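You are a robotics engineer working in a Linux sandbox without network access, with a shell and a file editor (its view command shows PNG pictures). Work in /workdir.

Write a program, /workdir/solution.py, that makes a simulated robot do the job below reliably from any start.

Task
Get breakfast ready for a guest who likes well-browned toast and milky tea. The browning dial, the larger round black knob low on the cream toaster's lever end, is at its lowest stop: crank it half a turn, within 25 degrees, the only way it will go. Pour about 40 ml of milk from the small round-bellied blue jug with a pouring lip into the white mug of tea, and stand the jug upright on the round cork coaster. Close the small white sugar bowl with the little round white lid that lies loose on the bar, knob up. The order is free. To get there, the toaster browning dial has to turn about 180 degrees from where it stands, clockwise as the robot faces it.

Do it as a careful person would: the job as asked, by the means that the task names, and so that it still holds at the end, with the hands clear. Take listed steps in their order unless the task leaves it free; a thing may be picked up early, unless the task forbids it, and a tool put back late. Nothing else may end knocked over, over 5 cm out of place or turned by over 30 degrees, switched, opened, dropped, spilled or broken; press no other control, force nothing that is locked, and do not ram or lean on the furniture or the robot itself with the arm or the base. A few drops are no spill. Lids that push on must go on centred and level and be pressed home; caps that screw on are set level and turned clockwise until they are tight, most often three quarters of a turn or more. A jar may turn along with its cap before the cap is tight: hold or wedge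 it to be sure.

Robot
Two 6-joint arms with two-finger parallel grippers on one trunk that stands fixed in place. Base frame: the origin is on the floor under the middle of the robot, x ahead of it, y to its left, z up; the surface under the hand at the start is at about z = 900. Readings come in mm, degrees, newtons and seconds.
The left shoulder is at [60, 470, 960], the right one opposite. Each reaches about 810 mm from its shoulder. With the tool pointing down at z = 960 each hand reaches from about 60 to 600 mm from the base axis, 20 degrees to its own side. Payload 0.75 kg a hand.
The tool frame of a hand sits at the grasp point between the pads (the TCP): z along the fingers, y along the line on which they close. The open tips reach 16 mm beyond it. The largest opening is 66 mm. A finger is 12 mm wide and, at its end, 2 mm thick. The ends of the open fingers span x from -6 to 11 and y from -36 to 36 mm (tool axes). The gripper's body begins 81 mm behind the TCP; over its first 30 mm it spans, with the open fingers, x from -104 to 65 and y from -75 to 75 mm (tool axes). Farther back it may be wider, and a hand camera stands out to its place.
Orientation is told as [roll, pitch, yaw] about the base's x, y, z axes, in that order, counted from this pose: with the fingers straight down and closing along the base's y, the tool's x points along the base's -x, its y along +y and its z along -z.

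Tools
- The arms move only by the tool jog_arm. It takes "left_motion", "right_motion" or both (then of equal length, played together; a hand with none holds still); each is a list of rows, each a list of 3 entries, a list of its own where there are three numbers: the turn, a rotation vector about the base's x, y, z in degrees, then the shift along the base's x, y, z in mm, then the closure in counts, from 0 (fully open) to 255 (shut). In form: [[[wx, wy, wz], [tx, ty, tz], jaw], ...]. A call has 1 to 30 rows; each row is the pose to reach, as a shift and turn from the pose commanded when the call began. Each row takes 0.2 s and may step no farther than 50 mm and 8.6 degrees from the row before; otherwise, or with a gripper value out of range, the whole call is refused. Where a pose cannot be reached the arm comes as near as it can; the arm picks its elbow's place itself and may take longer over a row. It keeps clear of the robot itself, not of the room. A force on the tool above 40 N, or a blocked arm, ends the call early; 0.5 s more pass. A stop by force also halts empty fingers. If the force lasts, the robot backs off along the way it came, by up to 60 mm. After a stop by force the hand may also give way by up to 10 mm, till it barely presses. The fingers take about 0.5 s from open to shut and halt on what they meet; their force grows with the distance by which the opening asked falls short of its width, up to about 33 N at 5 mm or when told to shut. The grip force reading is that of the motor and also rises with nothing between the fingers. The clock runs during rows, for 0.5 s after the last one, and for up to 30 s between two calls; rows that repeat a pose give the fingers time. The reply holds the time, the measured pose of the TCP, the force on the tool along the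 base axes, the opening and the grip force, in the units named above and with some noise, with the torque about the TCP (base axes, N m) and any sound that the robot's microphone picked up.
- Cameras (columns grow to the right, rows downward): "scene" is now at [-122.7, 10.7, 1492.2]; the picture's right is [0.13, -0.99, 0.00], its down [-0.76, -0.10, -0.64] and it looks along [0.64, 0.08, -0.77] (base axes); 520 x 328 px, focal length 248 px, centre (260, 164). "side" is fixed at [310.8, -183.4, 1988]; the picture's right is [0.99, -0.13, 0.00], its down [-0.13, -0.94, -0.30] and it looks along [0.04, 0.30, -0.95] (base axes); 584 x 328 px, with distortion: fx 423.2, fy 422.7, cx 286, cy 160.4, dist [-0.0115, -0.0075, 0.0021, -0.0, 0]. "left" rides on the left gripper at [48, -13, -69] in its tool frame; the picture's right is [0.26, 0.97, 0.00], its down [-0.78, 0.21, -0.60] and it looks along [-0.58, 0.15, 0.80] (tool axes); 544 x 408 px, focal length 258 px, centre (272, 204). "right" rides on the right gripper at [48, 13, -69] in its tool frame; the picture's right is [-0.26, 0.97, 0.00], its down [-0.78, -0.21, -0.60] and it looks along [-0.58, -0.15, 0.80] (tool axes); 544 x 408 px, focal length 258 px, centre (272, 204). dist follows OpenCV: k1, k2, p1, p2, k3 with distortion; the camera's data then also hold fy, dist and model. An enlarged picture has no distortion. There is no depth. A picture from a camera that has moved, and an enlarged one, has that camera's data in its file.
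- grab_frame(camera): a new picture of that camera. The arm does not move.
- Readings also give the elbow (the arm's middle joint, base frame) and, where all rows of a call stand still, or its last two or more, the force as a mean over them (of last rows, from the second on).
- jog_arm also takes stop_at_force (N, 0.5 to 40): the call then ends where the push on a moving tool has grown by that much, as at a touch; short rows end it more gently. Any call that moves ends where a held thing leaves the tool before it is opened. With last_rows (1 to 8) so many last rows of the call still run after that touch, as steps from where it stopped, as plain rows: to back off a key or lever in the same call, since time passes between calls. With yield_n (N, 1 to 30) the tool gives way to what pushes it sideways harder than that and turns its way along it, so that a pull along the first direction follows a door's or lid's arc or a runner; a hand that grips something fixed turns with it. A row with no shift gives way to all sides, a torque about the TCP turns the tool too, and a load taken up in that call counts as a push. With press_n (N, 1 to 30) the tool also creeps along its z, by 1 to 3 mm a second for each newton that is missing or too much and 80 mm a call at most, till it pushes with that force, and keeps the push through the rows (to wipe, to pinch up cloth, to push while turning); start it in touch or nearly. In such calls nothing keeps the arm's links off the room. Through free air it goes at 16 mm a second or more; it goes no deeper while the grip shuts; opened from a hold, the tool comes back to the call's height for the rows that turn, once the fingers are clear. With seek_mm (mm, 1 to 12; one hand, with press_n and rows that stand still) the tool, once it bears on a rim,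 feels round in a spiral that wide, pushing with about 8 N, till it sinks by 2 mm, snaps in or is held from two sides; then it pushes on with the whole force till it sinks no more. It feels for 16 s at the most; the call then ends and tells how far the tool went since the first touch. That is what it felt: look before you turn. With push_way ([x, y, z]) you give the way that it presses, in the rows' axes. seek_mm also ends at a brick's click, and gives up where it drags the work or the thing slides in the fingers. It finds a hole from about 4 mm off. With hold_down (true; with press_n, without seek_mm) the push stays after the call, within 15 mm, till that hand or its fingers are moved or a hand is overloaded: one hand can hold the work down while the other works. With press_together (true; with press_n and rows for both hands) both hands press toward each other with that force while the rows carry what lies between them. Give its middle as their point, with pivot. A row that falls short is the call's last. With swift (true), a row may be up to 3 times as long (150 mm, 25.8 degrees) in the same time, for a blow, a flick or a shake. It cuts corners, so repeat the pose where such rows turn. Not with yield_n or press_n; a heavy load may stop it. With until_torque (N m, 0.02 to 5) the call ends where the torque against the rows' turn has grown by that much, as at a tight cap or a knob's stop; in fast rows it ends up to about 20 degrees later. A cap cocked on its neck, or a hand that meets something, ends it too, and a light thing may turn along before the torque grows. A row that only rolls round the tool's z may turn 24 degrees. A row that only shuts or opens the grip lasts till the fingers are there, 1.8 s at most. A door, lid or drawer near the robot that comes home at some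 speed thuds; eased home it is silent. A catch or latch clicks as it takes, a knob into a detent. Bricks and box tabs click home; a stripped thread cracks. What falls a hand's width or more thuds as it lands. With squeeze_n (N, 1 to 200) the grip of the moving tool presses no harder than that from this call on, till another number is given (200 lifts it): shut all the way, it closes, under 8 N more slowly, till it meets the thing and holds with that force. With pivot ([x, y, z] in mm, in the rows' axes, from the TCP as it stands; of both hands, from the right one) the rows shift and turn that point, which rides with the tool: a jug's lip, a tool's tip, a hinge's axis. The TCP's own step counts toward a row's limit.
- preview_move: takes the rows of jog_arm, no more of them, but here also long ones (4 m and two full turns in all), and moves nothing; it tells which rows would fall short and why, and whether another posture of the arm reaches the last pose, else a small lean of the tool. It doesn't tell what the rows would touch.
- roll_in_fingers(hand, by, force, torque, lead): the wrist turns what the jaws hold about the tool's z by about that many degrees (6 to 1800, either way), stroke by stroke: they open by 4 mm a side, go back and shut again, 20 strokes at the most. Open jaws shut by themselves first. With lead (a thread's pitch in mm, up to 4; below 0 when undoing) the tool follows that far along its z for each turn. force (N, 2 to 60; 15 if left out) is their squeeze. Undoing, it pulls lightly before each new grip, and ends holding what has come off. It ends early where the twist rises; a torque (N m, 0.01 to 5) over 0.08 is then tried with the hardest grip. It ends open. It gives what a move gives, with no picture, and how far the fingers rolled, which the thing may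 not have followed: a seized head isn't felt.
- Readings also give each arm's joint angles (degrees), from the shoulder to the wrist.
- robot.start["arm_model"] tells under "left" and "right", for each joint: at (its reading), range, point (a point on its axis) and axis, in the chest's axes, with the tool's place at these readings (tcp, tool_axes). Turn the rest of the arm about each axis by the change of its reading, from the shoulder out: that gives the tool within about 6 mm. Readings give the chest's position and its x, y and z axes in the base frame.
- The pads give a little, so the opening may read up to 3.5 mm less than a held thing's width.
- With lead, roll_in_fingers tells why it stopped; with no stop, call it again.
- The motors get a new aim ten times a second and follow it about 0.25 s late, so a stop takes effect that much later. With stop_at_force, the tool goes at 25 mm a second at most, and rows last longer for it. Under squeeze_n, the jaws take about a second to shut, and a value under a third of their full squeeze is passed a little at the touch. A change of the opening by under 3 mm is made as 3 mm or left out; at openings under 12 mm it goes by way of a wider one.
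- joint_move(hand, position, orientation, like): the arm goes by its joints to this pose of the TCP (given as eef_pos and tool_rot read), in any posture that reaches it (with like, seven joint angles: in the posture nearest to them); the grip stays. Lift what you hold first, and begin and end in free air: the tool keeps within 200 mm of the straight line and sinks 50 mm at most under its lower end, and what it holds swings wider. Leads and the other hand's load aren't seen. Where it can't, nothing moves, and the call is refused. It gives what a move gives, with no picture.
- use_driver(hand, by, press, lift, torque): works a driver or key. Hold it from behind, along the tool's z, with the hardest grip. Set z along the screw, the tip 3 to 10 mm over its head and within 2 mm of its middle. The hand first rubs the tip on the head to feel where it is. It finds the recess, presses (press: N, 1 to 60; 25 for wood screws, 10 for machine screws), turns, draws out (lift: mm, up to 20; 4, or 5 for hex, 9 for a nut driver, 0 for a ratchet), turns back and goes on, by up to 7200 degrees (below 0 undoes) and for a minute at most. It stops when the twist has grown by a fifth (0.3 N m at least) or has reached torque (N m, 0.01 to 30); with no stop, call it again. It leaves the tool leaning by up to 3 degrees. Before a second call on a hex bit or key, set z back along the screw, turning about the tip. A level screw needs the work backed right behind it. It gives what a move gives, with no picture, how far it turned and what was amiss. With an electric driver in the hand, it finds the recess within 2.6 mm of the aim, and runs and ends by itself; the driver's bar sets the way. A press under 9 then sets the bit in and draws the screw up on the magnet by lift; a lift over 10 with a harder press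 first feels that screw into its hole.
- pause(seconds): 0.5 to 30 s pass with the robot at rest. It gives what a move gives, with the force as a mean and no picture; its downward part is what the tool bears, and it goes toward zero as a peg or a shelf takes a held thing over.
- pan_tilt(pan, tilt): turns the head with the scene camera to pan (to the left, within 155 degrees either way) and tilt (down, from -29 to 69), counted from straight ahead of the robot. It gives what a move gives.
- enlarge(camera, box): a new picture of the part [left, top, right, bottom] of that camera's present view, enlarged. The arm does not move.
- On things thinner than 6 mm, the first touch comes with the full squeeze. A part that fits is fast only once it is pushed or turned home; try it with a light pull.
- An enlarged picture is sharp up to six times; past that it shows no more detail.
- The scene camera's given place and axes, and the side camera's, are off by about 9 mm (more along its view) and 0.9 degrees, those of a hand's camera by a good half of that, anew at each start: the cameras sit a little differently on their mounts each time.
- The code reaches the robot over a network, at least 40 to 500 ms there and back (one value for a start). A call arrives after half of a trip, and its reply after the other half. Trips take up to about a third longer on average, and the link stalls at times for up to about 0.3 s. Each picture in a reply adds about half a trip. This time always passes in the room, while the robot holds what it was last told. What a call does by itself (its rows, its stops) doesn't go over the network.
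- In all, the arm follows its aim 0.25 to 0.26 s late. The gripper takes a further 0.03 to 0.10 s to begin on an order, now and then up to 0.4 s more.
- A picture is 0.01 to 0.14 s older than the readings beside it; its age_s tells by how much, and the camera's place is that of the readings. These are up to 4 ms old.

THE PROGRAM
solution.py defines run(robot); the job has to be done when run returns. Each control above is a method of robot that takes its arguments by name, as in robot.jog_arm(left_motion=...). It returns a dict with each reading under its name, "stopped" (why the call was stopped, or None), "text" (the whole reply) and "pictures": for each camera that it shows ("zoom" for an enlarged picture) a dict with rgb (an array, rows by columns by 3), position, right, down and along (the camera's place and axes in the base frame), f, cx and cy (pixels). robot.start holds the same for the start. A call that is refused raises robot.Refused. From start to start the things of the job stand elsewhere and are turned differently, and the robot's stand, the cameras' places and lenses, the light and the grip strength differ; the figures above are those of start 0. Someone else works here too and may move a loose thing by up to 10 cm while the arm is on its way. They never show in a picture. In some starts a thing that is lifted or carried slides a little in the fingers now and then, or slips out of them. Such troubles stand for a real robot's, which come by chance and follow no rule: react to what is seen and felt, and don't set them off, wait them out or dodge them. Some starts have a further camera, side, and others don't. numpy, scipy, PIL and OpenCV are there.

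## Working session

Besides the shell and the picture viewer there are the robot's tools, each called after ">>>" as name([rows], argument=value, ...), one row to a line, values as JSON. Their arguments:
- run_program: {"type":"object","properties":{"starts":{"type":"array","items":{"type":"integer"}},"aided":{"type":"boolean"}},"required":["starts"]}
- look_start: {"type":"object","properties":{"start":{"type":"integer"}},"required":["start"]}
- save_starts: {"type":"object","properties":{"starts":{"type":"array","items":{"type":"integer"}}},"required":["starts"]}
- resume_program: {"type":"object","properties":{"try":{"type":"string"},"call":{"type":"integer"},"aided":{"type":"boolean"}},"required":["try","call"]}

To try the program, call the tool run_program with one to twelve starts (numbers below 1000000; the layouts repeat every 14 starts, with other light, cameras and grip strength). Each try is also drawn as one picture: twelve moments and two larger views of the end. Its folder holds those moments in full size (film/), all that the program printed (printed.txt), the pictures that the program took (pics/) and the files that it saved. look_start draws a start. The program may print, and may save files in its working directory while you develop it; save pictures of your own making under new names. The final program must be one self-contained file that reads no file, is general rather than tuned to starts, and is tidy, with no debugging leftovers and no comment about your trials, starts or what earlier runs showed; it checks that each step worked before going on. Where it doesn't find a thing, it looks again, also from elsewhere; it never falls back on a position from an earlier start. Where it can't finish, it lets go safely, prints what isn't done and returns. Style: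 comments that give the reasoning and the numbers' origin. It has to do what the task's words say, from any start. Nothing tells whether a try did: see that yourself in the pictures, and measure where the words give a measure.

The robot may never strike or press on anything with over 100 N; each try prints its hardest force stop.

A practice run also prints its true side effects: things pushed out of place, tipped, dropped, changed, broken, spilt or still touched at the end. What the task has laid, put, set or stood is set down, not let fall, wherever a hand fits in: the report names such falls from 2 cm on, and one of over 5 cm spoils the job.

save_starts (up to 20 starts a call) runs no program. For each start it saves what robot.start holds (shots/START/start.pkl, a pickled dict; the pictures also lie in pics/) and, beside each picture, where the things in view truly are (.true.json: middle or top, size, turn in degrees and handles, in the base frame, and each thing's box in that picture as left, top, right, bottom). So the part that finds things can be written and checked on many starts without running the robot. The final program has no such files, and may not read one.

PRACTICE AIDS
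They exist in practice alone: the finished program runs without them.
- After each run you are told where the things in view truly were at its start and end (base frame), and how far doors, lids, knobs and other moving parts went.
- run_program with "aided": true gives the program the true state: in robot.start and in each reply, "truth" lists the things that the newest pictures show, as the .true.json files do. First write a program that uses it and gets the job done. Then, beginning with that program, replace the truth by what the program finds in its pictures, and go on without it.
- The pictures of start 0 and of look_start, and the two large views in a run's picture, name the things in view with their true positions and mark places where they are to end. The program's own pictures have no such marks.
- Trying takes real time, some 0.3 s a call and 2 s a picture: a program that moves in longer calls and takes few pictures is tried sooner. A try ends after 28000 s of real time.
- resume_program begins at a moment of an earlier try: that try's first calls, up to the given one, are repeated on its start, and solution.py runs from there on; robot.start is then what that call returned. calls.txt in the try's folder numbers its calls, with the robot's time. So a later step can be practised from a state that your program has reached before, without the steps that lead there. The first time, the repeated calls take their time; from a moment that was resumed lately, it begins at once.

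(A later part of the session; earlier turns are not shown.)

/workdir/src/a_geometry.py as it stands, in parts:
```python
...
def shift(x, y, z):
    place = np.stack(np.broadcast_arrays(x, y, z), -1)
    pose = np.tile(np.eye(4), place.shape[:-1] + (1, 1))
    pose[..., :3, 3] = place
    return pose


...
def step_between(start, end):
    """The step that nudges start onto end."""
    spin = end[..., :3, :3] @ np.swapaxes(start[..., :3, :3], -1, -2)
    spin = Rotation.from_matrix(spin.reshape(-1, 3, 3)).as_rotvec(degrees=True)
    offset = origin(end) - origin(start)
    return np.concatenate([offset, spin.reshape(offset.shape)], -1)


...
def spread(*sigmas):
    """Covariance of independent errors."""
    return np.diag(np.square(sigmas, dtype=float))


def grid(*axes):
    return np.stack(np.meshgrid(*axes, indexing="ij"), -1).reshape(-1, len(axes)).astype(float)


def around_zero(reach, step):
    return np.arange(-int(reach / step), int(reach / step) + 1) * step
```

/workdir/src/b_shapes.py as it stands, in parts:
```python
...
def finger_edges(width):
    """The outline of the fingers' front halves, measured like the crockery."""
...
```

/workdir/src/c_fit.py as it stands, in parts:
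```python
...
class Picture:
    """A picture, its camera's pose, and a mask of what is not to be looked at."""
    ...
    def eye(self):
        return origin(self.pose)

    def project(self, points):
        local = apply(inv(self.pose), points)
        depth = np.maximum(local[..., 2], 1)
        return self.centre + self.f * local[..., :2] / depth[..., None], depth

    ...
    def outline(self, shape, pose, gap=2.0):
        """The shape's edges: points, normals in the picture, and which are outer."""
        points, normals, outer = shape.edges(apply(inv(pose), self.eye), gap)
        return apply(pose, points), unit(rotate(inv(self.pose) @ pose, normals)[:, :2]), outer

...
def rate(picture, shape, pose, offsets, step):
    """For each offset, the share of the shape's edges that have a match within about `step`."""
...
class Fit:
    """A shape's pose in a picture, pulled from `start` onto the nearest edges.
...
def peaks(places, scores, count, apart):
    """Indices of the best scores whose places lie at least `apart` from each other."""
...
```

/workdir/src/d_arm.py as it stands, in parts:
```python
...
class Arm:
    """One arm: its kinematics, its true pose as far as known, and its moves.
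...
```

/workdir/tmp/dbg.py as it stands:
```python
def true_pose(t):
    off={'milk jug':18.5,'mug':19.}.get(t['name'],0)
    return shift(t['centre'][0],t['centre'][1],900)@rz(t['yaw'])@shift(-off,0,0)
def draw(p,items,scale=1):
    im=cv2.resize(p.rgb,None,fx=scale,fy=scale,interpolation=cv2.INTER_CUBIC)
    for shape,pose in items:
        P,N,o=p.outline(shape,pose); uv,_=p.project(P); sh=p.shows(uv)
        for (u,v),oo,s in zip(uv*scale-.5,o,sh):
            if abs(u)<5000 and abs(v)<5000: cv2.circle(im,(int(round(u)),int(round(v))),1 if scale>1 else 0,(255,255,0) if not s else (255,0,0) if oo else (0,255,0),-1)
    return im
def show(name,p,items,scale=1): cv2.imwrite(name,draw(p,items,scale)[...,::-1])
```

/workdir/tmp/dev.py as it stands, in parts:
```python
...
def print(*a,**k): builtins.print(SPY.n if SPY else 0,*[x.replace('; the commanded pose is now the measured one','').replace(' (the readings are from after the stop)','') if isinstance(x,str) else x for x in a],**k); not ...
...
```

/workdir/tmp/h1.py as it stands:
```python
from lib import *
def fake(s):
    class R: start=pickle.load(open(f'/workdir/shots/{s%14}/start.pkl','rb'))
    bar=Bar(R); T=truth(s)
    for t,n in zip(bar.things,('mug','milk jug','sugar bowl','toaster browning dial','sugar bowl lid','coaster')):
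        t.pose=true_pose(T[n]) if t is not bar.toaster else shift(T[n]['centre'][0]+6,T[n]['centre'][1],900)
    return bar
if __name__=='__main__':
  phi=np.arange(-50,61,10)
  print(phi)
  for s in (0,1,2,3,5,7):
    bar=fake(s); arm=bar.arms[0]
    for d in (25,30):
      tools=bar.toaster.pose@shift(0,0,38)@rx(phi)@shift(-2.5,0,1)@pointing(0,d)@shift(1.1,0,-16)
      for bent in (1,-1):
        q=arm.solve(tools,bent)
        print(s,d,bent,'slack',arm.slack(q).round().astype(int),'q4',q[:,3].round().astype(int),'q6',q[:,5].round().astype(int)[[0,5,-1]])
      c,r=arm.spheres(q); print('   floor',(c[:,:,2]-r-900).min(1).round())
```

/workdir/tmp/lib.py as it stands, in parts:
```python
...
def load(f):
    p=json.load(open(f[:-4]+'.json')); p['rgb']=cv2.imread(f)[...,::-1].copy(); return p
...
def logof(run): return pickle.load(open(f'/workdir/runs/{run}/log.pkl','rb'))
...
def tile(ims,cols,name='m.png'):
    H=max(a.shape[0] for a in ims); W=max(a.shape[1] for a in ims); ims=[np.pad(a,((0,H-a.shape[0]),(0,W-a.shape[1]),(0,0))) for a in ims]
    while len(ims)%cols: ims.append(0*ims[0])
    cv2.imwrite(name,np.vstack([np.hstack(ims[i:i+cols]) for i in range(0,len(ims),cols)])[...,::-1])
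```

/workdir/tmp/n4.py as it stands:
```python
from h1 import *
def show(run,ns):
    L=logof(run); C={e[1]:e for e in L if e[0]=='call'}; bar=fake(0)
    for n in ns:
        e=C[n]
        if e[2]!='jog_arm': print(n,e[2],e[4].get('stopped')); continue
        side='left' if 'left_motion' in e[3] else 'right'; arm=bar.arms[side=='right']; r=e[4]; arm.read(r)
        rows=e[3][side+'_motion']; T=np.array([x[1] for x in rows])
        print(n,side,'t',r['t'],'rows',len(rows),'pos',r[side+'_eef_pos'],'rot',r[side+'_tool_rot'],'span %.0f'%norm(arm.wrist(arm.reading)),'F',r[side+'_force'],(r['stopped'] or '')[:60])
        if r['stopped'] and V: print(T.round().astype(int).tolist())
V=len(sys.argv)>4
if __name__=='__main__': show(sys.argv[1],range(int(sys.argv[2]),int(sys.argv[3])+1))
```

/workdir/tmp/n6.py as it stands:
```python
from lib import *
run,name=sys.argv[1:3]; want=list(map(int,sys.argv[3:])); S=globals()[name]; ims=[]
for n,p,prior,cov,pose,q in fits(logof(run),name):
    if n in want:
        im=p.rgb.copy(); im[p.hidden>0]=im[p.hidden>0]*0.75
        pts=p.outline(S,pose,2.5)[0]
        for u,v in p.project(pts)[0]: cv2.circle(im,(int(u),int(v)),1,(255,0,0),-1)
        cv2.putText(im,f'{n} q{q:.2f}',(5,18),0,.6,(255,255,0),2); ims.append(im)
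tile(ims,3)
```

```bash
cd /workdir/tmp && python3 n4.py 023_start39 28 62; cat ../runs/023_start39/printed.txt | tail -30; cd ..; for r in runs/02[0-3]_*; do echo -n "$r: "; grep -A1 "set_jaw 100" $r/detail.txt | grep "PANEL hand sight" | sed 's/.*\[ *\([-0-9.]*\) .*/\1/' | tr '\n' ' '; grep "^[0-9]* plan" $r/detail.txt | tr '\n' ' '; echo; done
```

```text
28 grab_frame None
29 left t 45.3 rows 9 pos [575.3, 218.3, 948.9] rot [-48.4, -46.7, 42.6] span 409 F [13.1, -10.1, -6.4] 
30 grab_frame None
31 left t 47.8 rows 5 pos [575.8, 206.0, 938.8] rot [-47.9, -45.6, 41.5] span 414 F [-23.2, 6.2, 5.9] 
32 grab_frame None
33 left t 49.5 rows 1 pos [578.5, 206.2, 940.3] rot [-47.6, -46.6, 41.1] span 416 F [-25.4, 7.8, 4.7] 
34 left t 50.9 rows 1 pos [584.2, 214.9, 940.9] rot [-48.2, -46.4, 42.6] span 417 F [-24.5, 5.4, 5.2] 
35 left t 52.0 rows 1 pos [584.4, 212.6, 941.5] rot [-49.1, -45.6, 43.0] span 418 F [-21.9, 3.5, 4.2] 
36 left t 53.7 rows 3 pos [584.8, 210.4, 942.9] rot [-49.3, -45.8, 42.8] span 419 F [-17.3, 1.2, 2.6] 
37 left t 57.6 rows 15 pos [582.2, 205.6, 941.4] rot [9.9, -58.2, -6.7] span 457 F [-8.7, 9.7, 1.8] 
38 left t 59.3 rows 3 pos [581.8, 206.0, 940.4] rot [10.5, -57.8, -7.3] span 457 F [-12.1, 10.9, 2.2] 
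39 left t 61.0 rows 4 pos [574.7, 206.4, 946.9] rot [9.1, -57.8, -5.5] span 454 F [16.2, -10.2, -6.1] 
40 grab_frame None
41 left t 64.9 rows 11 pos [580.9, 219.4, 946.5] rot [-47.6, -46.4, 42.2] span 414 F [12.7, -7.9, -9.5] 
42 grab_frame None
43 left t 67.5 rows 5 pos [584.2, 203.5, 939.3] rot [-47.5, -46.5, 40.8] span 422 F [-25.9, 7.7, 4.8] 
44 grab_frame None
45 left t 69.1 rows 1 pos [588.1, 209.1, 939.5] rot [-47.4, -46.3, 41.5] span 424 F [-26.1, 4.8, 5.5] 
46 left t 70.2 rows 1 pos [592.0, 212.8, 941.5] rot [-48.2, -46.1, 42.8] span 425 F [-27.8, 6.5, 5.0] 
47 left t 71.9 rows 3 pos [592.8, 210.8, 943.3] rot [-48.5, -46.4, 42.7] span 426 F [-18.3, 1.4, 4.9] 
48 left t 75.5 rows 14 pos [590.5, 205.8, 942.1] rot [9.8, -58.4, -6.5] span 463 F [-6.3, 8.1, 2.8] 
49 left t 77.2 rows 3 pos [589.9, 206.4, 941.1] rot [9.5, -58.0, -5.8] span 464 F [-8.7, 9.2, 2.0] 
50 left t 78.8 rows 4 pos [583.1, 206.1, 947.9] rot [9.3, -58.4, -5.6] span 459 F [14.5, -9.0, -7.2] 
51 grab_frame None
52 left t 82.6 rows 11 pos [588.5, 218.9, 949.5] rot [-47.1, -47.2, 41.6] span 421 F [14.0, -8.6, -7.2] 
53 grab_frame None
54 left t 85.1 rows 5 pos [592.2, 205.0, 938.8] rot [-47.2, -46.0, 41.1] span 429 F [-23.4, 8.2, 5.5] 
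55 grab_frame None
56 left t 86.9 rows 1 pos [595.1, 207.4, 939.8] rot [-47.0, -46.7, 41.1] span 431 F [-27.3, 5.4, 6.2] 
57 left t 88.2 rows 1 pos [600.9, 215.2, 941.5] rot [-47.3, -46.8, 42.2] span 432 F [-27.5, 4.5, 6.8] 
58 left t 89.2 rows 1 pos [601.0, 212.8, 941.3] rot [-47.9, -46.4, 42.1] span 433 F [-23.3, 3.0, 5.2] 
59 left t 90.9 rows 3 pos [601.5, 210.2, 942.7] rot [-48.1, -46.6, 41.7] span 434 F [-19.6, 2.8, 4.6] 
60 left t 94.6 rows 14 pos [598.6, 206.5, 941.5] rot [8.0, -57.9, -5.0] span 469 F [-7.7, 9.6, 0.4] 
61 left t 96.3 rows 3 pos [598.4, 206.0, 942.1] rot [8.5, -58.2, -5.5] span 469 F [-3.6, 3.3, 4.0] 
62 left t 98.1 rows 4 pos [590.4, 206.4, 947.7] rot [7.3, -58.0, -3.7] span 465 F [16.2, -10.4, -5.4] 
102 take jug right [423.2  57. ] dip 45 aside -47
116 pour [  4.7 140.  -33. ]
225 poured 38.8 tilt 77.2
249 take jug left [400.8  -2.6] dip 45 aside -140
260 Trouble with the milk: the jug has slid toward the fingers' ends.
277 take jug left [401.6  13.2] dip 45 aside -140
315 take lid right [ 436.7 -373.9] dip 60 aside -160
361 Done: dial turned 179 degrees, 40 ml poured, jug and lid in place.
361 robot t 532 real 827 cpu 53
runs/021_start29: 16 plan right [70, 10, 30] 65 plan right [70, 30, 30] 110 plan right [70, 30, 30] 162 plan right [70, 30, 30] 205 plan right [70, 30, 30] 249 plan right [70, 30, 30] 291 plan right [70, 30, 30] 341 plan right [70, 30, 30] 387 plan right [70, 30, 30] 434 plan right [70, 30, 30] 
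runs/021_start39: 18 plan right [70, 10, 50] 40 plan right [70, 20, 40] 86 plan right [60, 50, 50] 111 plan right [60, 50, 50] 132 plan right [60, 50, 50] 179 plan right [60, 50, 50] 200 plan right [60, 50, 50] 223 plan right [60, 50, 50] 246 plan right [60, 50, 50] 267 plan right [60, 50, 50] 288 plan right [60, 50, 50] 309 plan right [60, 50, 50] 330 plan right [60, 50, 50] 351 plan right [60, 50, 50] 374 plan right [60, 50, 50] 397 plan right [60, 50, 50] 418 plan right [60, 50, 50] 439 plan right [60, 50, 50] 460 plan right [60, 50, 50] 481 plan right [60, 50, 50] 502 plan right [60, 50, 50] 525 plan right [60, 50, 50] 548 plan right [60, 50, 50] 569 plan right [60, 50, 50] 590 plan right [60, 50, 50] 611 plan right [60, 50, 50] 632 plan right [60, 50, 50] 653 plan right [60, 50, 50] 676 plan right [60, 50, 50] 699 plan right [60, 50, 50] 720 plan right [60, 50, 50] 741 plan right [60, 50, 50] 762 plan right [60, 50, 50] 783 plan right [60, 50, 50] 804 plan right [60, 50, 50] 
runs/022_start50: 19.9 0.5 0.2 0.4 -0.1 16 plan ((-25, 20, 0), 'left', -1) 219 plan right [60, 20, 30] 
runs/022_start51: 21.7 0.6 -0.2 -0.3 0.3 15 plan ((-25, 20, 0), 'left', -1) 179 plan right [70, 20, 50] 
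runs/022_start52: 19.9 0.4 0.4 0.3 0.2 17 plan ((-25, 20, 0), 'left', -1) 198 plan right [70, 40, 50] 
runs/022_start53: 4.7 0.1 0.2 1. 17 plan ((-30, 30, 5), 'left', -1) 249 plan right [60, 20, 50] 272 plan right [60, 20, 50] 
runs/022_start54: -2.1 0.8 0.7 0.2 -0.1 15 plan [] 60 plan ((-20, 25, 0), 'left', 1) 283 plan right [70, 20, 50] 
runs/022_start55: 8.7 0.7 0.6 0.5 -0. 15 plan ((-25, 20, 0), 'left', -1) 209 plan right [70, 20, 40] 
runs/022_start56: 27.6 0.7 -0.3 -0.8 -0.5 17 plan ((-30, 15, 10), 'left', -1) 238 plan right [60, 40, 60] 
runs/022_start57: -11.7 -1. -0.4 0.4 0.3 0.3 0.7 15 plan ((-20, 10, -5), 'left', -1) 309 plan right [70, 10, 30] 335 plan right [70, 40, 30] 
runs/022_start58: 14.9 0.6 0.3 0.1 0.2 16 plan ((-25, 20, 0), 'left', -1) 109 plan right [70, 20, 30] 
runs/022_start59: 12.3 -0.3 -0.4 -0. 0. 16 plan ((-30, 15, 0), 'left', -1) 288 plan right [60, 20, 50] 
runs/022_start60: 21.2 1. 0.4 0.2 0.1 16 plan ((-25, 20, 0), 'left', -1) 252 plan right [70, 10, 20] 
runs/022_start61: 7.9 0.7 0. 0.6 15 plan ((-30, 30, 10), 'left', -1) 213 plan right [50, 0, 40] 
runs/023_start15: 19.9 -0.5 -0.5 -0.3 -0.1 -0.4 0. -0.2 15 plan ((-30, -5, -10), 'left', -1) 328 plan right (70, 10, 30) 
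runs/023_start17: -0.3 -0.9 -0.6 0.1 -0.2 16 plan ((-25, 20, 0), 'left', -1) 250 plan right (60, 20, 50) 273 plan right (50, 20, 50) 
runs/023_start21: 24.2 0.4 -0. -0. 15 plan ((-30, 30, 5), 'left', -1) 195 plan right (70, 30, 50) 
runs/023_start22: 16.3 0.7 0. -0.5 0.1 15 plan ((-25, 20, 0), 'left', -1) 231 plan right (60, 20, 30) 
runs/023_start26: 1.9 0.7 1. 0.5 0.3 15 plan [] 55 plan ((-20, 25, 0), 'left', 1) 300 plan right (70, 20, 50) 321 plan right (70, 10, 50) 
runs/023_start29: -0.1 -0.5 -0.2 -0.1 -0.2 0.1 16 plan ((-30, 10, -10), 'left', -1) 326 plan right (70, 10, 30) 
runs/023_start39: 24.1 7. 6.6 7.2 6.9 7.5 19 plan ((-30, 10, 0), 'left', -1) 315 plan right (60, 20, 50) 
runs/023_start5: 32. 1.3 0.6 0.7 17 plan ((-30, 30, 5), 'left', -1) 240 plan right (60, 30, 50) 
```

```bash
cd /workdir/tmp && python3 n6.py 023_start39 PANEL 30 32 40 42 44 51
```

```text
(no output)
```

View /workdir/tmp/m.png

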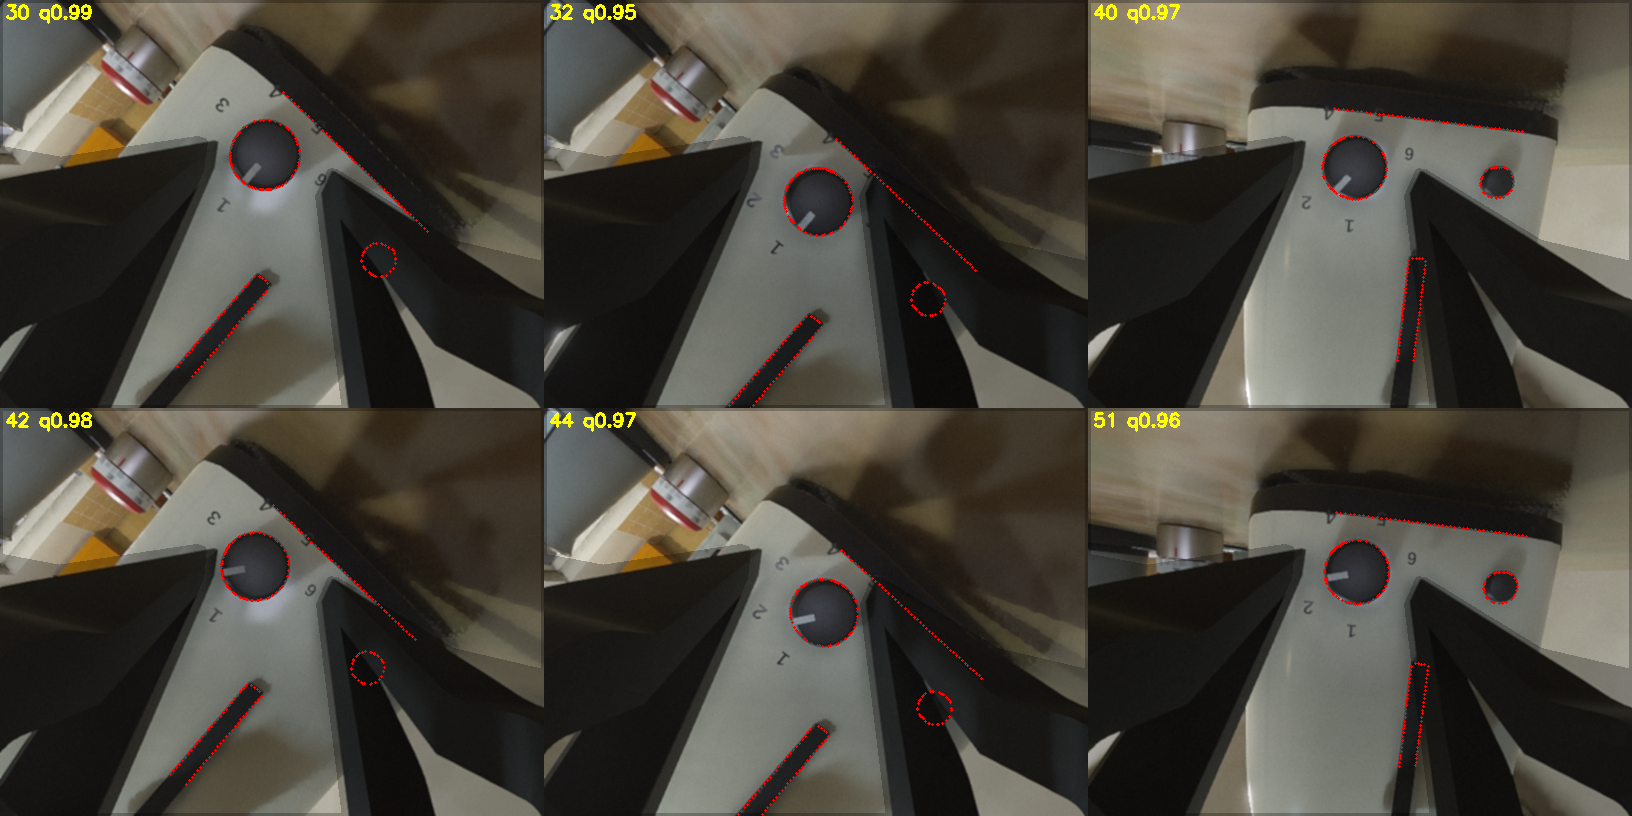

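```bash
cd /workdir; head -4 runs/02[23]_*/detail.txt | grep -E "calibrate|==>" ; cd tmp; python3 n4.py 022_start59 24 40;  python3 n4.py 022_start56 24 40
```

```text
==> runs/022_start50/detail.txt <==
1 calibrate 0.79 [-2.8  2.5  2.8  0.1 -0.  -0. ]
3 calibrate 0.82 [-2.7  2.5  2.6  0.1 -0.  -0. ]
4 calibrate 1.0 [-3.6  4.3  5.1  0.  -0.   0. ]
==> runs/022_start51/detail.txt <==
1 calibrate 0.99 [ 0.3 -1.9 10.3 -0.  -0.   0. ]
3 calibrate 1.0 [-6.1  5.2  7.8 -0.1 -0.   0.1]
==> runs/022_start52/detail.txt <==
1 calibrate 0.96 [ 0.9 -1.   1.9 -0.  -0.  -0. ]
3 calibrate 0.99 [-6.  -3.6  7.  -0.1 -0.   0.2]
==> runs/022_start53/detail.txt <==
1 calibrate 0.97 [ 3.  -4.   1.  -0.1  0.  -0. ]
3 calibrate 0.97 [-0.3 -1.7 -7.5  0.1 -0.  -0.1]
==> runs/022_start54/detail.txt <==
1 calibrate 1.0 [-2.7  3.8 10.5 -0.  -0.1  0. ]
3 calibrate 0.99 [-0.7  0.5  2.5 -0.1 -0.   0.1]
==> runs/022_start55/detail.txt <==
1 calibrate 0.96 [ 2.3  0.2  4.8 -0.   0.  -0. ]
3 calibrate 0.99 [ 0.3  4.6 -1.3 -0.  -0.   0. ]
==> runs/022_start56/detail.txt <==
1 calibrate 0.99 [-3.8  1.4  8.4  0.  -0.1 -0. ]
3 calibrate 1.0 [-5.8  1.9  6.9 -0.  -0.1  0.1]
==> runs/022_start57/detail.txt <==
1 calibrate 0.99 [ 1.   2.   4.2  0.   0.  -0.1]
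3 calibrate 1.0 [ 3.8  7.7 -6.6  0.   0.   0.1]
==> runs/022_start58/detail.txt <==
1 calibrate 0.99 [ 0.5 -0.1 -1.1 -0.1  0.   0.1]
3 calibrate 0.99 [-0.1 -3.1 -3.7 -0.1 -0.1  0.1]
==> runs/022_start59/detail.txt <==
1 calibrate 1.0 [-1.4 -5.8  3.1 -0.1  0.  -0. ]
3 calibrate 0.99 [-5.6  0.5  1.6 -0.  -0.   0.1]
==> runs/022_start60/detail.txt <==
1 calibrate 1.0 [ 1.6  0.5 -0.2  0.  -0.  -0.1]
2 calibrate 0.85 [ 0.2 -4.4  0.5  0.  -0.  -0. ]
==> runs/022_start61/detail.txt <==
1 calibrate 0.98 [ 2.7 -2.4 -9.7  0.1 -0.  -0.1]
3 calibrate 0.96 [ -0.5  -0.2 -11.    0.1  -0.   -0.1]
==> runs/023_start15/detail.txt <==
1 calibrate 0.99 [ 1.1 -3.  -2.  -0.1  0.   0.1]
3 calibrate 0.98 [ 1.6 -7.9  8.3 -0.  -0.   0.1]
==> runs/023_start17/detail.txt <==
1 calibrate 0.99 [ 0.9 -1.   4.3 -0.1 -0.   0.1]
3 calibrate 0.99 [-8.7 -4.4 13.2 -0.  -0.   0. ]
==> runs/023_start21/detail.txt <==
1 calibrate 0.97 [ 1.3 -3.3 -0.2 -0.   0.  -0. ]
3 calibrate 1.0 [ 1.7 -2.9  4.5  0.  -0.  -0.1]
==> runs/023_start22/detail.txt <==
1 calibrate 0.94 [ 0.4  0.8 -0.2  0.  -0.  -0.1]
3 calibrate 0.98 [ 1.4 -8.6 -2.   0.  -0.   0. ]
==> runs/023_start26/detail.txt <==
1 calibrate 1.0 [ 3.1 -2.3 -2.4  0.   0.  -0.1]
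3 calibrate 0.98 [-2.9 -1.9  4.3  0.1 -0.  -0. ]
==> runs/023_start29/detail.txt <==
1 calibrate 1.0 [-2.2  1.4  7.3 -0.  -0.1  0. ]
3 calibrate 0.83 [-8.3 -8.1  8.7  0.   0.   0. ]
5 calibrate 0.83 [-8.3 -8.1  8.7  0.   0.   0. ]
==> runs/023_start39/detail.txt <==
1 calibrate 0.77 [-0.9  1.2  6.4  0.  -0.   0. ]
3 calibrate 0.79 [-3.4  4.  13.9  0.   0.  -0. ]
4 calibrate 0.99 [-8.5 -4.7  7.7 -0.  -0.   0. ]
==> runs/023_start5/detail.txt <==
1 calibrate 0.98 [-1.5  3.5  5.1 -0.1  0.   0. ]
3 calibrate 1.0 [-4.9  1.9 -2.8  0.1 -0.  -0.1]
24 left t 30.2 rows 6 pos [564.5, 202.1, 954.1] rot [3.1, -59.8, -2.8] span 438 F [-11.9, 8.8, 2.6] 
25 grab_frame None
26 left t 33.2 rows 10 pos [563.4, 208.2, 952.1] rot [-47.5, -49.5, 38.9] span 401 F [14.0, -10.2, -6.7] 
27 grab_frame None
28 left t 35.1 rows 4 pos [571.2, 203.4, 947.0] rot [-48.0, -50.1, 39.6] span 408 F [-11.4, 8.9, 3.3] 
29 grab_frame None
30 left t 36.9 rows 3 pos [571.5, 203.0, 946.5] rot [-48.4, -49.9, 39.9] span 408 F [-10.4, 5.5, 3.3] 
31 left t 41.2 rows 18 pos [569.6, 198.8, 946.0] rot [30.2, -55.8, -25.9] span 458 F [-11.4, 11.8, 1.2] 
32 left t 43.3 rows 3 pos [569.4, 198.9, 945.6] rot [29.8, -55.4, -25.3] span 460 F [-3.0, 0.9, -1.3] 
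33 left t 44.8 rows 4 pos [564.3, 196.7, 956.4] rot [31.0, -56.6, -26.6] span 456 F [14.6, -11.3, -4.7] 
34 grab_frame None
35 left t 48.5 rows 13 pos [563.0, 208.8, 951.9] rot [-45.6, -50.8, 37.7] span 402 F [12.3, -9.3, -5.4] 
36 grab_frame None
37 left t 50.6 rows 5 pos [571.0, 201.2, 947.4] rot [-47.1, -50.8, 38.9] span 410 F [-12.1, 6.8, 5.4] 
38 grab_frame None
39 left t 51.8 rows 1 pos [571.3, 202.0, 946.9] rot [-46.7, -50.8, 38.8] span 410 F [-9.4, 6.3, 3.3] 
40 left t 52.7 rows 1 pos [571.2, 203.6, 945.9] rot [-46.0, -50.9, 38.6] span 410 F [-9.9, 6.4, 3.3] 
24 grab_frame None
25 left t 29.6 rows 6 pos [566.4, 334.8, 954.1] rot [27.5, -57.1, -26.6] span 376 F [-13.4, 3.7, 2.5] 
26 grab_frame None
27 left t 32.9 rows 12 pos [563.7, 343.0, 947.2] rot [-43.9, -52.2, 33.5] span 349 F [2.6, -2.8, 7.4] 
28 grab_frame None
29 left t 34.7 rows 4 pos [567.0, 337.3, 941.0] rot [-43.5, -51.7, 33.5] span 353 F [-12.6, 5.3, 0.7] 
30 grab_frame None
31 left t 35.9 rows 1 pos [568.1, 337.0, 942.9] rot [-44.3, -52.0, 34.1] span 353 F [-10.5, 3.7, 3.5] 
32 left t 37.3 rows 3 pos [568.5, 337.2, 942.9] rot [-44.4, -52.0, 34.2] span 354 F [-13.6, 1.5, 3.0] 
33 left t 41.6 rows 18 pos [572.3, 333.6, 949.0] rot [35.8, -54.7, -33.7] span 383 F [-6.9, 7.0, 3.5] 
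34 left t 42.8 rows 3 pos [571.4, 332.1, 947.4] rot [35.6, -54.4, -33.4] span 383 F [-5.1, 4.7, 3.0] 
35 left t 44.4 rows 4 pos [565.2, 331.2, 955.4] rot [35.4, -54.8, -33.3] span 379 F [14.5, -5.7, -5.6] 
36 grab_frame None
37 left t 48.0 rows 13 pos [559.8, 344.2, 946.2] rot [-42.0, -52.5, 31.6] span 346 F [2.9, -3.6, 6.3] 
38 grab_frame None
39 left t 49.7 rows 4 pos [566.4, 338.0, 941.0] rot [-42.3, -52.5, 32.0] span 352 F [-12.3, 5.3, 4.1] 
40 grab_frame None
```

```bash
cd /workdir/tmp && cat dev.py | head -80; grep -l "calibrate" *.py; ls; python3 - <<'E'
from lib import *
L=logof('023_start39')
print([ (e[0],e[1],e[2]) for e in L[:30]])
E
```

```text
import pickle, time, builtins, traceback
np.set_printoptions(suppress=True,linewidth=220,precision=1,legacy='1.25')
LOG=[]; _detail=open('detail.txt','w',buffering=1)
def note(*a): builtins.print(SPY.n if SPY else 0,*a,file=_detail)
def print(*a,**k): builtins.print(SPY.n if SPY else 0,*[x.replace('; the commanded pose is now the measured one','').replace(' (the readings are from after the stop)','') if isinstance(x,str) else x for x in a],**k); note('>>',*a)
class Spy:
    def __init__(s,r): s.r=r; s.start=r.start; s.Refused=r.Refused; s.n=0; s.t=0; s.real={}
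    def __getattr__(s,name):
        def f(**k):
            t0=time.time(); r=getattr(s.r,name)(**k); s.n+=1; s.real[name]=s.real.get(name,0)+time.time()-t0; s.t=r.get('t',s.t)
            if r.get('stopped'): note('STOPPED',r['stopped'])
            if 'heard' in r['text']: note([l for l in r['text'].split('\n') if 'heard' in l])
            LOG.append(('call',s.n,name,k,{a:b for a,b in r.items() if a not in('truth',)})); return r
        return f
SPY=None
_locate=locate
def locate(picture,shape,prior,cov):
    f=_locate(picture,shape,prior,cov)
    name=([k for k in ('JUG','MUG','BOWL','LID','COASTER','PANEL','CLOSED_BOWL') if globals()[k] is shape]+['plain'])[0]
    LOG.append(('fit',SPY.n,name,dict(f=picture.f,cx=picture.centre[0],cy=picture.centre[1]),picture.pose,np.packbits(picture.hidden),prior,cov,f.pose,f.quality))
    note('  fit',name,'hand' if picture.f<400 else 'head',sys._getframe(1).f_code.co_name,'q%.2f s%.2f z%.1f'%(f.quality,f.seen,f.surprise),f.step)
    return f
import sys
def spy(cls,name,after,loud=False):
    old=getattr(cls,name)
    def new(self,*a,**k):
        r=old(self,*a,**k); (print if loud else note)(name,*after(self,r,*a,**k)); return r
    setattr(cls,name,new)
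spy(Arm,'settle',lambda s,r,pose,point=(0,0,0),w=1:(apply(s.pose,point)-apply(pose,point),step_between(pose,s.pose)[3:]))
spy(Arm,'touch_down',lambda s,r,pose:(step_between(pose,s.pose),))
spy(Arm,'set_jaw',lambda s,r,j:(j,s.width))
spy(Arm,'calibrate',lambda s,r:(round(s.camera_quality,2),step_between(s.mount,s.camera)))
spy(Dial,'read_mark',lambda s,r,p:(round(s.mark),round(s.turned)))
spy(Dial,'plan',lambda s,r:(r and (r[:3],r[3].side,r[4]),))
spy(Lid,'plan',lambda s,r:(r[0].side,r[1:]))
spy(Milk,'measure',lambda s,r,*a:(r,s.first_level,'ml %.1f tilt %.1f'%(s.poured,s.tilt)))
_take=Bar.take
def take(self,arm,thing,tool,way,w):
    g=inv(thing.pose)@tool(); print('take',thing.name,arm.side,origin(thing.pose)[:2],'dip',round(lean(g)-90),'aside',round(wrap(bearing(g[:3,2])-180))); _take(self,arm,thing,tool,way,w); note('grip vs plan',step_between(inv(g),arm.grip))
Bar.take=take
_pour=Milk.pour
def pour(self,hold):
    print('pour',np.array(self.best_pour(hold))); _pour(self,hold); print('poured %.1f tilt %.1f'%(self.poured,self.tilt))
Milk.pour=pour
_tl=tea_level
def tea_level(p,m):
    r=_tl(p,m); LOG.append(('tea',SPY.n,p.pose,np.packbits(p.hidden),m,r)); note('  tea',r); return r
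spy(Bar,'travel',lambda s,r,arm,goal,bent=1:(arm.side,step_between(goal,arm.pose),'clear',s.clearance(arm,arm.q,arm.grip,arm.held).round()))
spy(Bar,'update',lambda s,r:[(t.name,t.seen,None if t.pose is None else origin(t.pose)) for t in s.things])
spy(Bar,'begin',lambda s,r:[(t.name,t.seen,None if t.pose is None else origin(t.pose)) for t in s.things])
_run=run
def devrun(robot,body):
    global SPY
    SPY=Spy(robot); t=time.time()
    try: body(SPY)
    finally: pickle.dump(LOG,open('log.pkl','wb')); print('robot t',round(SPY.t),'real',round(time.time()-t),'cpu',round(time.process_time()))
def run(robot): devrun(robot,_run)
cal3.py
cal6.py
dev.py
x1.py
x2.py
a.png
a.txt
b.png
b.txt
cal1.py
cal2.py
cal3.py
cal4.py
cal5.py
cal6.py
common.py
dbg.py
dev.py
e1.py
e2.py
e3.py
e4.py
err.pkl
f1.py
g1.py
g2.py
g3.py
g4.py
h1.py
h2.py
h3.py
h4.py
h5.py
h6.py
h7.py
h8.py
k1.py
k10.py
k11.py
k2.py
k3.py
k4.py
k5.py
k6.py
k7.py
k8.npy
k8.py
k9.py
lags.pkl
lagv.py
lib.py
lv0.png
lv2.png
m.jpg
m.png
m0.png
m1.png
m1.py
m2.py
m3.py
m4.py
m5.py
m6.py
models.py
mont.py
n1.py
n2.py
n3.py
n4.py
n5.py
n6.py
n7.py
n8.py
o_0.png
o_0004.png
o_0jug.png
o_0mug.png
o_1.png
o_10.png
o_1006.png
o_1013.png
o_1020.png
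o_1052.png
o_1059.png
o_1066.png
o_1074.png
o_1081.png
o_13jug.png
o_13mug.png
o_2.png
o_2jug.png
o_2mug.png
o_3.png
o_3jug.png
o_3mug.png
o_4.png
o_5.png
o_5jug.png
o_5mug.png
o_6.png
o_7.png
o_8.png
o_9.png
o_f0.png
o_f1.png
o_f2.png
o_f3.png
o_g27.png
o_g61.png
p1.py
p2.py
p3.py
p4.py
p5.py
p6.py
prof.py
shapes.json
summ.py
watchdog.py
x1.py
x2.py
x20.py
x21.py
x22.py
x30.py
x31.py
[('call', 1, 'grab_frame'), ('call', 2, 'joint_move'), ('call', 3, 'grab_frame'), ('call', 4, 'grab_frame'), ('call', 5, 'joint_move'), ('call', 6, 'pan_tilt'), ('call', 7, 'grab_frame'), ('call', 8, 'enlarge'), ('call', 9, 'enlarge'), ('call', 10, 'enlarge'), ('call', 11, 'enlarge'), ('fit', 11, 'plain'), ('call', 12, 'enlarge'), ('fit', 12, 'plain'), ('call', 13, 'enlarge'), ('fit', 13, 'plain'), ('call', 14, 'enlarge'), ('fit', 14, 'plain'), ('call', 15, 'enlarge'), ('fit', 15, 'BOWL'), ('fit', 15, 'CLOSED_BOWL'), ('call', 16, 'enlarge'), ('fit', 16, 'PANEL'), ('call', 17, 'enlarge'), ('fit', 17, 'LID'), ('call', 18, 'enlarge'), ('fit', 18, 'COASTER'), ('call', 19, 'enlarge'), ('fit', 19, 'COASTER'), ('call', 20, 'jog_arm')]
```

```bash
cd /workdir/tmp && cat h1.py | head -30; cat cal6.py; cat > q1.py <<'E'
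from h1 import *
run=sys.argv[1]; L=logof(run); C={e[1]:e for e in L if e[0]=='call'}; bar=fake(0); ims=[]
for n in map(int,sys.argv[2:]):
    side=C[n][3]['camera']; arm=bar.arms[side=='right']; d=C[n][4]['pictures'][side]
    p=Picture(d,arm.mount); fingers,cov=finger_edges(65.9),spread(7,7,7,.35,.35,.35)
    offsets = grid(*[around_zero(reach, 1.3) for reach in (22, 18, 26)]); sc=rate(p, fingers, np.eye(4), offsets, 1.3)
    fs=[Fit(p, fingers, shift(*offsets[i]), np.eye(4), cov, (3, 2, 1.5, 1, 1, 0.7, 0.7)) for i in peaks(offsets,sc,6,4)]
    for f in fs: print(n,side,round(f.quality,2),round(f.seen,2),-f.step,np.sqrt(np.diag(f.cov)))
    f=max(fs,key=lambda f:f.quality)
    im=cv2.resize((255*(p.rgb/255)**0.5).astype(np.uint8),None,fx=1.6,fy=1.6)
    for u,v in p.project(p.outline(fingers,f.pose,2.5)[0])[0]*1.6: cv2.circle(im,(int(u),int(v)),1,(255,0,0),-1)
    ims.append(im)
tile(ims,2)
E
python3 q1.py 023_start39 1 3
```

```text
from lib import *
def fake(s):
    class R: start=pickle.load(open(f'/workdir/shots/{s%14}/start.pkl','rb'))
    bar=Bar(R); T=truth(s)
    for t,n in zip(bar.things,('mug','milk jug','sugar bowl','toaster browning dial','sugar bowl lid','coaster')):
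        t.pose=true_pose(T[n]) if t is not bar.toaster else shift(T[n]['centre'][0]+6,T[n]['centre'][1],900)
    return bar
if __name__=='__main__':
  phi=np.arange(-50,61,10)
  print(phi)
  for s in (0,1,2,3,5,7):
    bar=fake(s); arm=bar.arms[0]
    for d in (25,30):
      tools=bar.toaster.pose@shift(0,0,38)@rx(phi)@shift(-2.5,0,1)@pointing(0,d)@shift(1.1,0,-16)
      for bent in (1,-1):
        q=arm.solve(tools,bent)
        print(s,d,bent,'slack',arm.slack(q).round().astype(int),'q4',q[:,3].round().astype(int),'q6',q[:,5].round().astype(int)[[0,5,-1]])
      c,r=arm.spheres(q); print('   floor',(c[:,:,2]-r-900).min(1).round())
from models import *
s=1; st=pickle.load(open(f'/workdir/shots/{s}/start.pkl','rb')); T=truth(s)
cal={h:calibrate(st['pictures'][h],*rpose(st,h),st[h+'_width']) for h in SH}
log={l[0]:l for l in pickle.load(open(f'/workdir/runs/004_start{s}/log.pkl','rb'))}
err={a[2]:a for a in pickle.load(open('err.pkl','rb')) if a[0]==1}
def cam(n,h,key,e=None):
    r=dict(log[n][3])
    if e is not None:
        a=err[e]; t,R=rpose(r,h); r[h+'_eef_pos']=t+a[6]-a[4]; r[h+'_tool_rot']=R2rpy(a[7]@a[5].T@R)
    return fixcam(r['pictures'][key],r,h,cal[h])
def rect(p,o,a,b,ur,vr,S=3):
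    u,v=np.meshgrid(np.arange(*ur,1/S),np.arange(vr[1],vr[0],-1/S)); uv,_=proj(p,o+u[...,None]*a+v[...,None]*b)
    im=cv2.remap(p['rgb'],(uv[...,0]-.5).astype('f4'),(uv[...,1]-.5).astype('f4'),cv2.INTER_CUBIC)
    for k in range(ur[0],ur[1],10): im[::4,(k-ur[0])*S]=(0,255,255) if k else (255,0,0)
    for k in range(vr[1],vr[0],-10): im[(vr[1]-k)*S,::4]=(0,255,255) if k else (255,0,0)
    return im
if __name__=='__main__':
    D=np.array([638,250,938.])
    a=rect(cam(22,'left','left',4),D,np.array([0,-1,0]),np.array([0,0,1]),(-130,70),(-50,170))
    b=rect(cam(68,'right','zoom',67),D+[0,30,0],np.array([1,0,0]),np.array([0,0,1]),(-70,70),(-50,170))
    c=rect(cam(4,'left','left',4),D,np.array([0,-1,0]),np.array([0,0,1]),(-130,70),(-50,170))
    cv2.imwrite('a.png',np.hstack([a,b,c])[...,::-1])
1 left 0.9 0.98 [-1.78  1.65  6.54  0.02 -0.02 -0.  ] [0.24 0.24 0.9  0.3  0.33 0.34]
1 left 0.9 0.98 [-1.78  1.65  6.53  0.02 -0.02 -0.  ] [0.24 0.24 0.9  0.3  0.33 0.34]
1 left 0.75 0.92 [-4.27  4.42 13.68  0.05 -0.01 -0.04] [0.25 0.26 0.87 0.31 0.33 0.34]
1 left 0.89 0.98 [-1.78  1.65  6.54  0.02 -0.02 -0.  ] [0.24 0.24 0.9  0.3  0.33 0.34]
1 left 0.71 0.91 [-6.34 -0.52 16.61 -0.01  0.    0.05] [0.27 0.26 0.96 0.32 0.33 0.34]
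1 left 0.34 1.0 [  4.13 -10.24   0.41   0.01  -0.02   0.  ] [1.12 0.6  3.07 0.34 0.34 0.32]
3 left 0.81 0.98 [-1.77  1.57  6.31  0.07 -0.01 -0.02] [0.24 0.22 0.88 0.3  0.33 0.34]
3 left 0.82 0.98 [-1.77  1.57  6.3   0.07 -0.01 -0.02] [0.25 0.22 0.89 0.3  0.33 0.34]
3 left 0.81 0.98 [-1.77  1.57  6.31  0.06 -0.01 -0.02] [0.24 0.22 0.88 0.3  0.33 0.34]
3 left 0.79 0.92 [-4.28  4.44 13.75  0.06 -0.01 -0.05] [0.26 0.27 0.9  0.32 0.33 0.34]
3 left 0.43 1.0 [  9.49  -9.89 -15.86  -0.11  -0.02   0.07] [1.11 1.11 2.76 0.34 0.34 0.34]
3 left 0.52 1.0 [ 14.38 -10.67  -1.15   0.03  -0.04  -0.02] [0.61 0.45 3.04 0.33 0.34 0.35]
```

View /workdir/tmp/m.png

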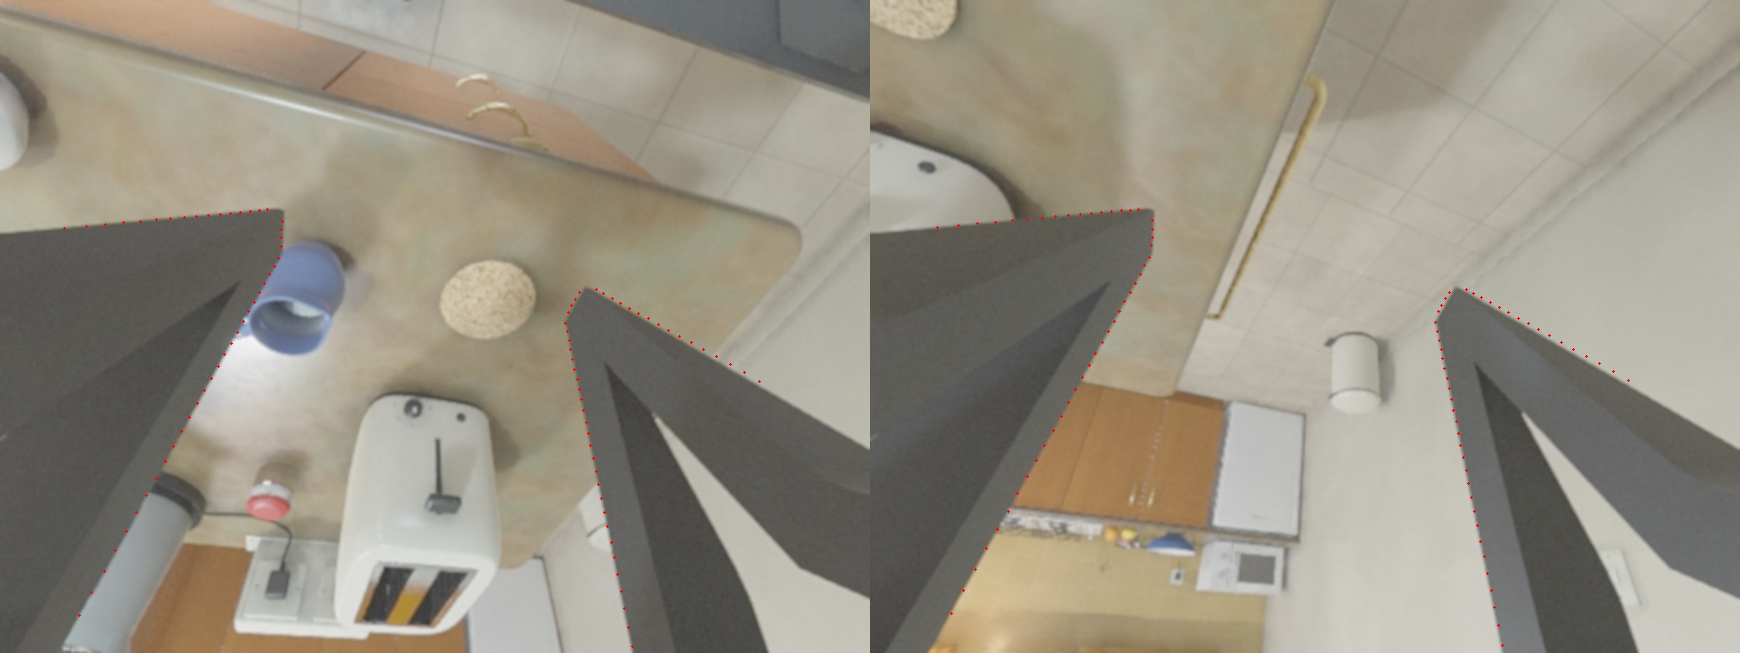

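```bash
cd /workdir/tmp && python3 - <<'E'
from h1 import *
for s in list(range(14))+list(range(100,120)):
    st=pickle.load(open(f'/workdir/shots/{s}/start.pkl','rb'))
    class R: start=st
    a=[Arm(R,h) for h in ('left','right')]
    if s==0: a0=a
    print(s,[step_between(x.mount,y.mount) for x,y in zip(a0,a)],st['left_width'],st['right_width'],st['pictures']['left']['f'],st['pictures']['left']['cx'],st['pictures']['right']['f'])
L=logof('023_start39'); C={e[1]:e for e in L if e[0]=='call'}
print({k:v for k,v in C[1][4].items() if k!='pictures'}); print({k:v for k,v in C[1][4]['pictures']['left'].items() if k!='rgb'})
E
```

```text
0 [array([0., 0., 0., 0., 0., 0.]), array([0., 0., 0., 0., 0., 0.])] 65.9 65.9 258.5 272.0 258.5
1 [array([-0.32, -0.36,  0.06, -0.05,  0.05, -0.04]), array([ 0.21,  0.01, -0.22,  0.01,  0.03, -0.03])] 66.0 66.0 258.5 272.0 258.5
2 [array([-0.68, -0.18,  0.26,  0.05,  0.14,  0.02]), array([ 0.53, -0.16,  0.08,  0.08,  0.08, -0.04])] 66.0 66.0 258.5 272.0 258.5
3 [array([-0.74,  0.07,  0.06, -0.03,  0.05,  0.03]), array([ 0.53, -0.58, -0.02,  0.04,  0.07,  0.02])] 66.0 66.0 258.5 272.0 258.5
4 [array([ 0.28,  0.65, -0.03, -0.08,  0.08,  0.05]), array([-0.49, -0.49, -0.13, -0.02, -0.02, -0.02])] 66.0 66.0 258.5 272.0 258.5
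5 [array([-0.62,  0.02, -0.01, -0.03,  0.13, -0.  ]), array([ 0.51, -0.37,  0.  , -0.01,  0.07,  0.01])] 66.0 66.0 258.5 272.0 258.5
6 [array([ 0.87,  0.39,  0.93, -0.03,  0.02,  0.03]), array([ 0.51, -1.07,  0.1 , -0.02, -0.04,  0.02])] 66.0 66.0 258.5 272.0 258.5
7 [array([ 0.35, -0.38, -0.19, -0.01,  0.02, -0.02]), array([-0.32, -0.42, -0.01,  0.01, -0.03, -0.06])] 66.1 66.1 258.5 272.0 258.5
8 [array([-0.07,  0.52,  0.13, -0.07,  0.1 , -0.01]), array([-0.22, -0.64, -0.02, -0.1 , -0.05, -0.04])] 66.0 66.0 258.5 272.0 258.5
9 [array([-0.08,  0.82, -0.24, -0.05,  0.12,  0.  ]), array([-0.59, -1.08, -0.01, -0.02,  0.06, -0.08])] 66.0 66.0 258.5 272.0 258.5
10 [array([-0.04,  1.08, -0.24,  0.  ,  0.12, -0.08]), array([-0.59, -1.01,  0.05,  0.06, -0.  , -0.1 ])] 66.0 66.0 258.5 272.0 258.5
11 [array([-0.02,  0.91, -0.08, -0.03,  0.04,  0.06]), array([-0.19, -1.23,  0.43, -0.03, -0.03, -0.04])] 66.0 66.0 258.5 272.0 258.5
12 [array([-0.12, -0.3 ,  0.11, -0.  ,  0.07, -0.06]), array([ 0.29, -0.39,  0.09,  0.04,  0.05, -0.06])] 66.0 66.0 258.5 272.0 258.5
13 [array([ 0.45,  0.3 , -0.43,  0.09,  0.12, -0.02]), array([-0.41, -0.79,  0.2 ,  0.13,  0.11, -0.05])] 65.9 65.9 258.5 272.0 258.5
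100 [array([ 0.52,  0.72,  0.27,  0.05,  0.09, -0.01]), array([ 0.07, -1.22,  0.19,  0.04,  0.06, -0.04])] 66.1 66.1 258.5 272.0 258.5
101 [array([ 0.38,  0.04,  0.17, -0.1 ,  0.03,  0.08]), array([-0.57, -0.48, -0.13, -0.03,  0.02,  0.01])] 66.1 66.1 258.5 272.0 258.5
102 [array([-0.22, -0.05, -0.13, -0.04,  0.1 ,  0.06]), array([ 0.11, -0.18,  0.18, -0.01,  0.05,  0.04])] 65.9 65.9 258.5 272.0 258.5
103 [array([-0.72,  0.42, -0.01,  0.01,  0.07, -0.04]), array([ 0.81, -0.77, -0.1 ,  0.01,  0.01, -0.03])] 66.0 66.0 258.5 272.0 258.5
104 [array([-1.17,  0.68, -0.23, -0.06,  0.12,  0.01]), array([ 0.91, -0.87, -0.2 , -0.03,  0.05, -0.02])] 66.1 66.1 258.5 272.0 258.5
105 [array([-0.42,  1.01, -0.08, -0.02,  0.11,  0.08]), array([ 0.67, -1.32,  0.1 , -0.02,  0.05, -0.07])] 66.0 66.0 258.5 272.0 258.5
106 [array([-1.  ,  0.69,  0.3 ,  0.06, -0.  ,  0.04]), array([ 0.67, -1.12,  0.1 ,  0.11, -0.07, -0.08])] 65.9 65.9 258.5 272.0 258.5
107 [array([-0.58,  1.12, -0.44, -0.02,  0.17,  0.13]), array([ 0.73, -1.07,  0.08,  0.01,  0.05,  0.01])] 65.9 65.9 258.5 272.0 258.5
108 [array([ 0.18, -0.2 ,  0.02, -0.07, -0.02,  0.04]), array([-0.29, -0.21,  0.05, -0.05, -0.09,  0.02])] 65.9 65.9 258.5 272.0 258.5
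109 [array([-0.38,  1.32,  0.16,  0.02, -0.03, -0.01]), array([ 0.31, -1.03, -0.06, -0.05, -0.11, -0.04])] 66.0 66.0 258.5 272.0 258.5
110 [array([ 0.56,  0.53, -0.39, -0.05,  0.08,  0.06]), array([-0.49, -0.7 ,  0.07,  0.06,  0.01, -0.02])] 66.0 66.0 258.5 272.0 258.5
111 [array([-0.72,  0.83, -0.01, -0.01,  0.16,  0.05]), array([ 0.61, -0.97,  0.1 ,  0.06,  0.03, -0.06])] 66.0 66.0 258.5 272.0 258.5
112 [array([ 0.2 ,  0.6 , -0.1 , -0.04,  0.03,  0.05]), array([-0.5 , -0.9 ,  0.09, -0.02,  0.04,  0.08])] 66.1 66.1 258.5 272.0 258.5
113 [array([ 0.3 ,  1.04,  0.06, -0.03,  0.16,  0.07]), array([-0.29, -1.09,  0.27,  0.02,  0.09,  0.02])] 66.0 66.0 258.5 272.0 258.5
114 [array([ 0.22,  0.12, -0.03, -0.07,  0.19,  0.14]), array([-0.59, -0.38,  0.08, -0.09,  0.07,  0.12])] 66.0 66.0 258.5 272.0 258.5
115 [array([-0.54,  1.37, -0.14, -0.06,  0.14,  0.05]), array([-0.07, -1.38, -0.03,  0.01,  0.18,  0.03])] 66.1 66.1 258.5 272.0 258.5
116 [array([ 0.18,  0.15,  0.17, -0.12,  0.15,  0.09]), array([ 0.01, -0.39, -0.02, -0.07,  0.02,  0.  ])] 66.0 66.0 258.5 272.0 258.5
117 [array([0.35, 0.22, 0.01, 0.02, 0.08, 0.02]), array([-0.09, -0.47,  0.1 ,  0.1 ,  0.06,  0.  ])] 66.1 66.1 258.5 272.0 258.5
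118 [array([-0.62,  0.56, -0.04, -0.06,  0.11,  0.05]), array([ 0.71, -0.87, -0.2 ,  0.  ,  0.06,  0.03])] 65.9 65.9 258.5 272.0 258.5
119 [array([-0.12, -0.39, -0.19, -0.04,  0.12,  0.1 ]), array([-0.02,  0.08,  0.19, -0.02,  0.04, -0.01])] 66.0 66.0 258.5 272.0 258.5
{'stopped': None, 'text': 'taken', 'taken': ''}
{'position': array([ 207.3,  127.2, 1272.8]), 'right': array([-0.25,  0.97,  0.01]), 'down': array([0.78, 0.2 , 0.59]), 'along': array([ 0.57,  0.16, -0.8 ]), 'f': 258.5, 'cx': 272.0, 'cy': 204.0, 'age_s': 0.082}
```

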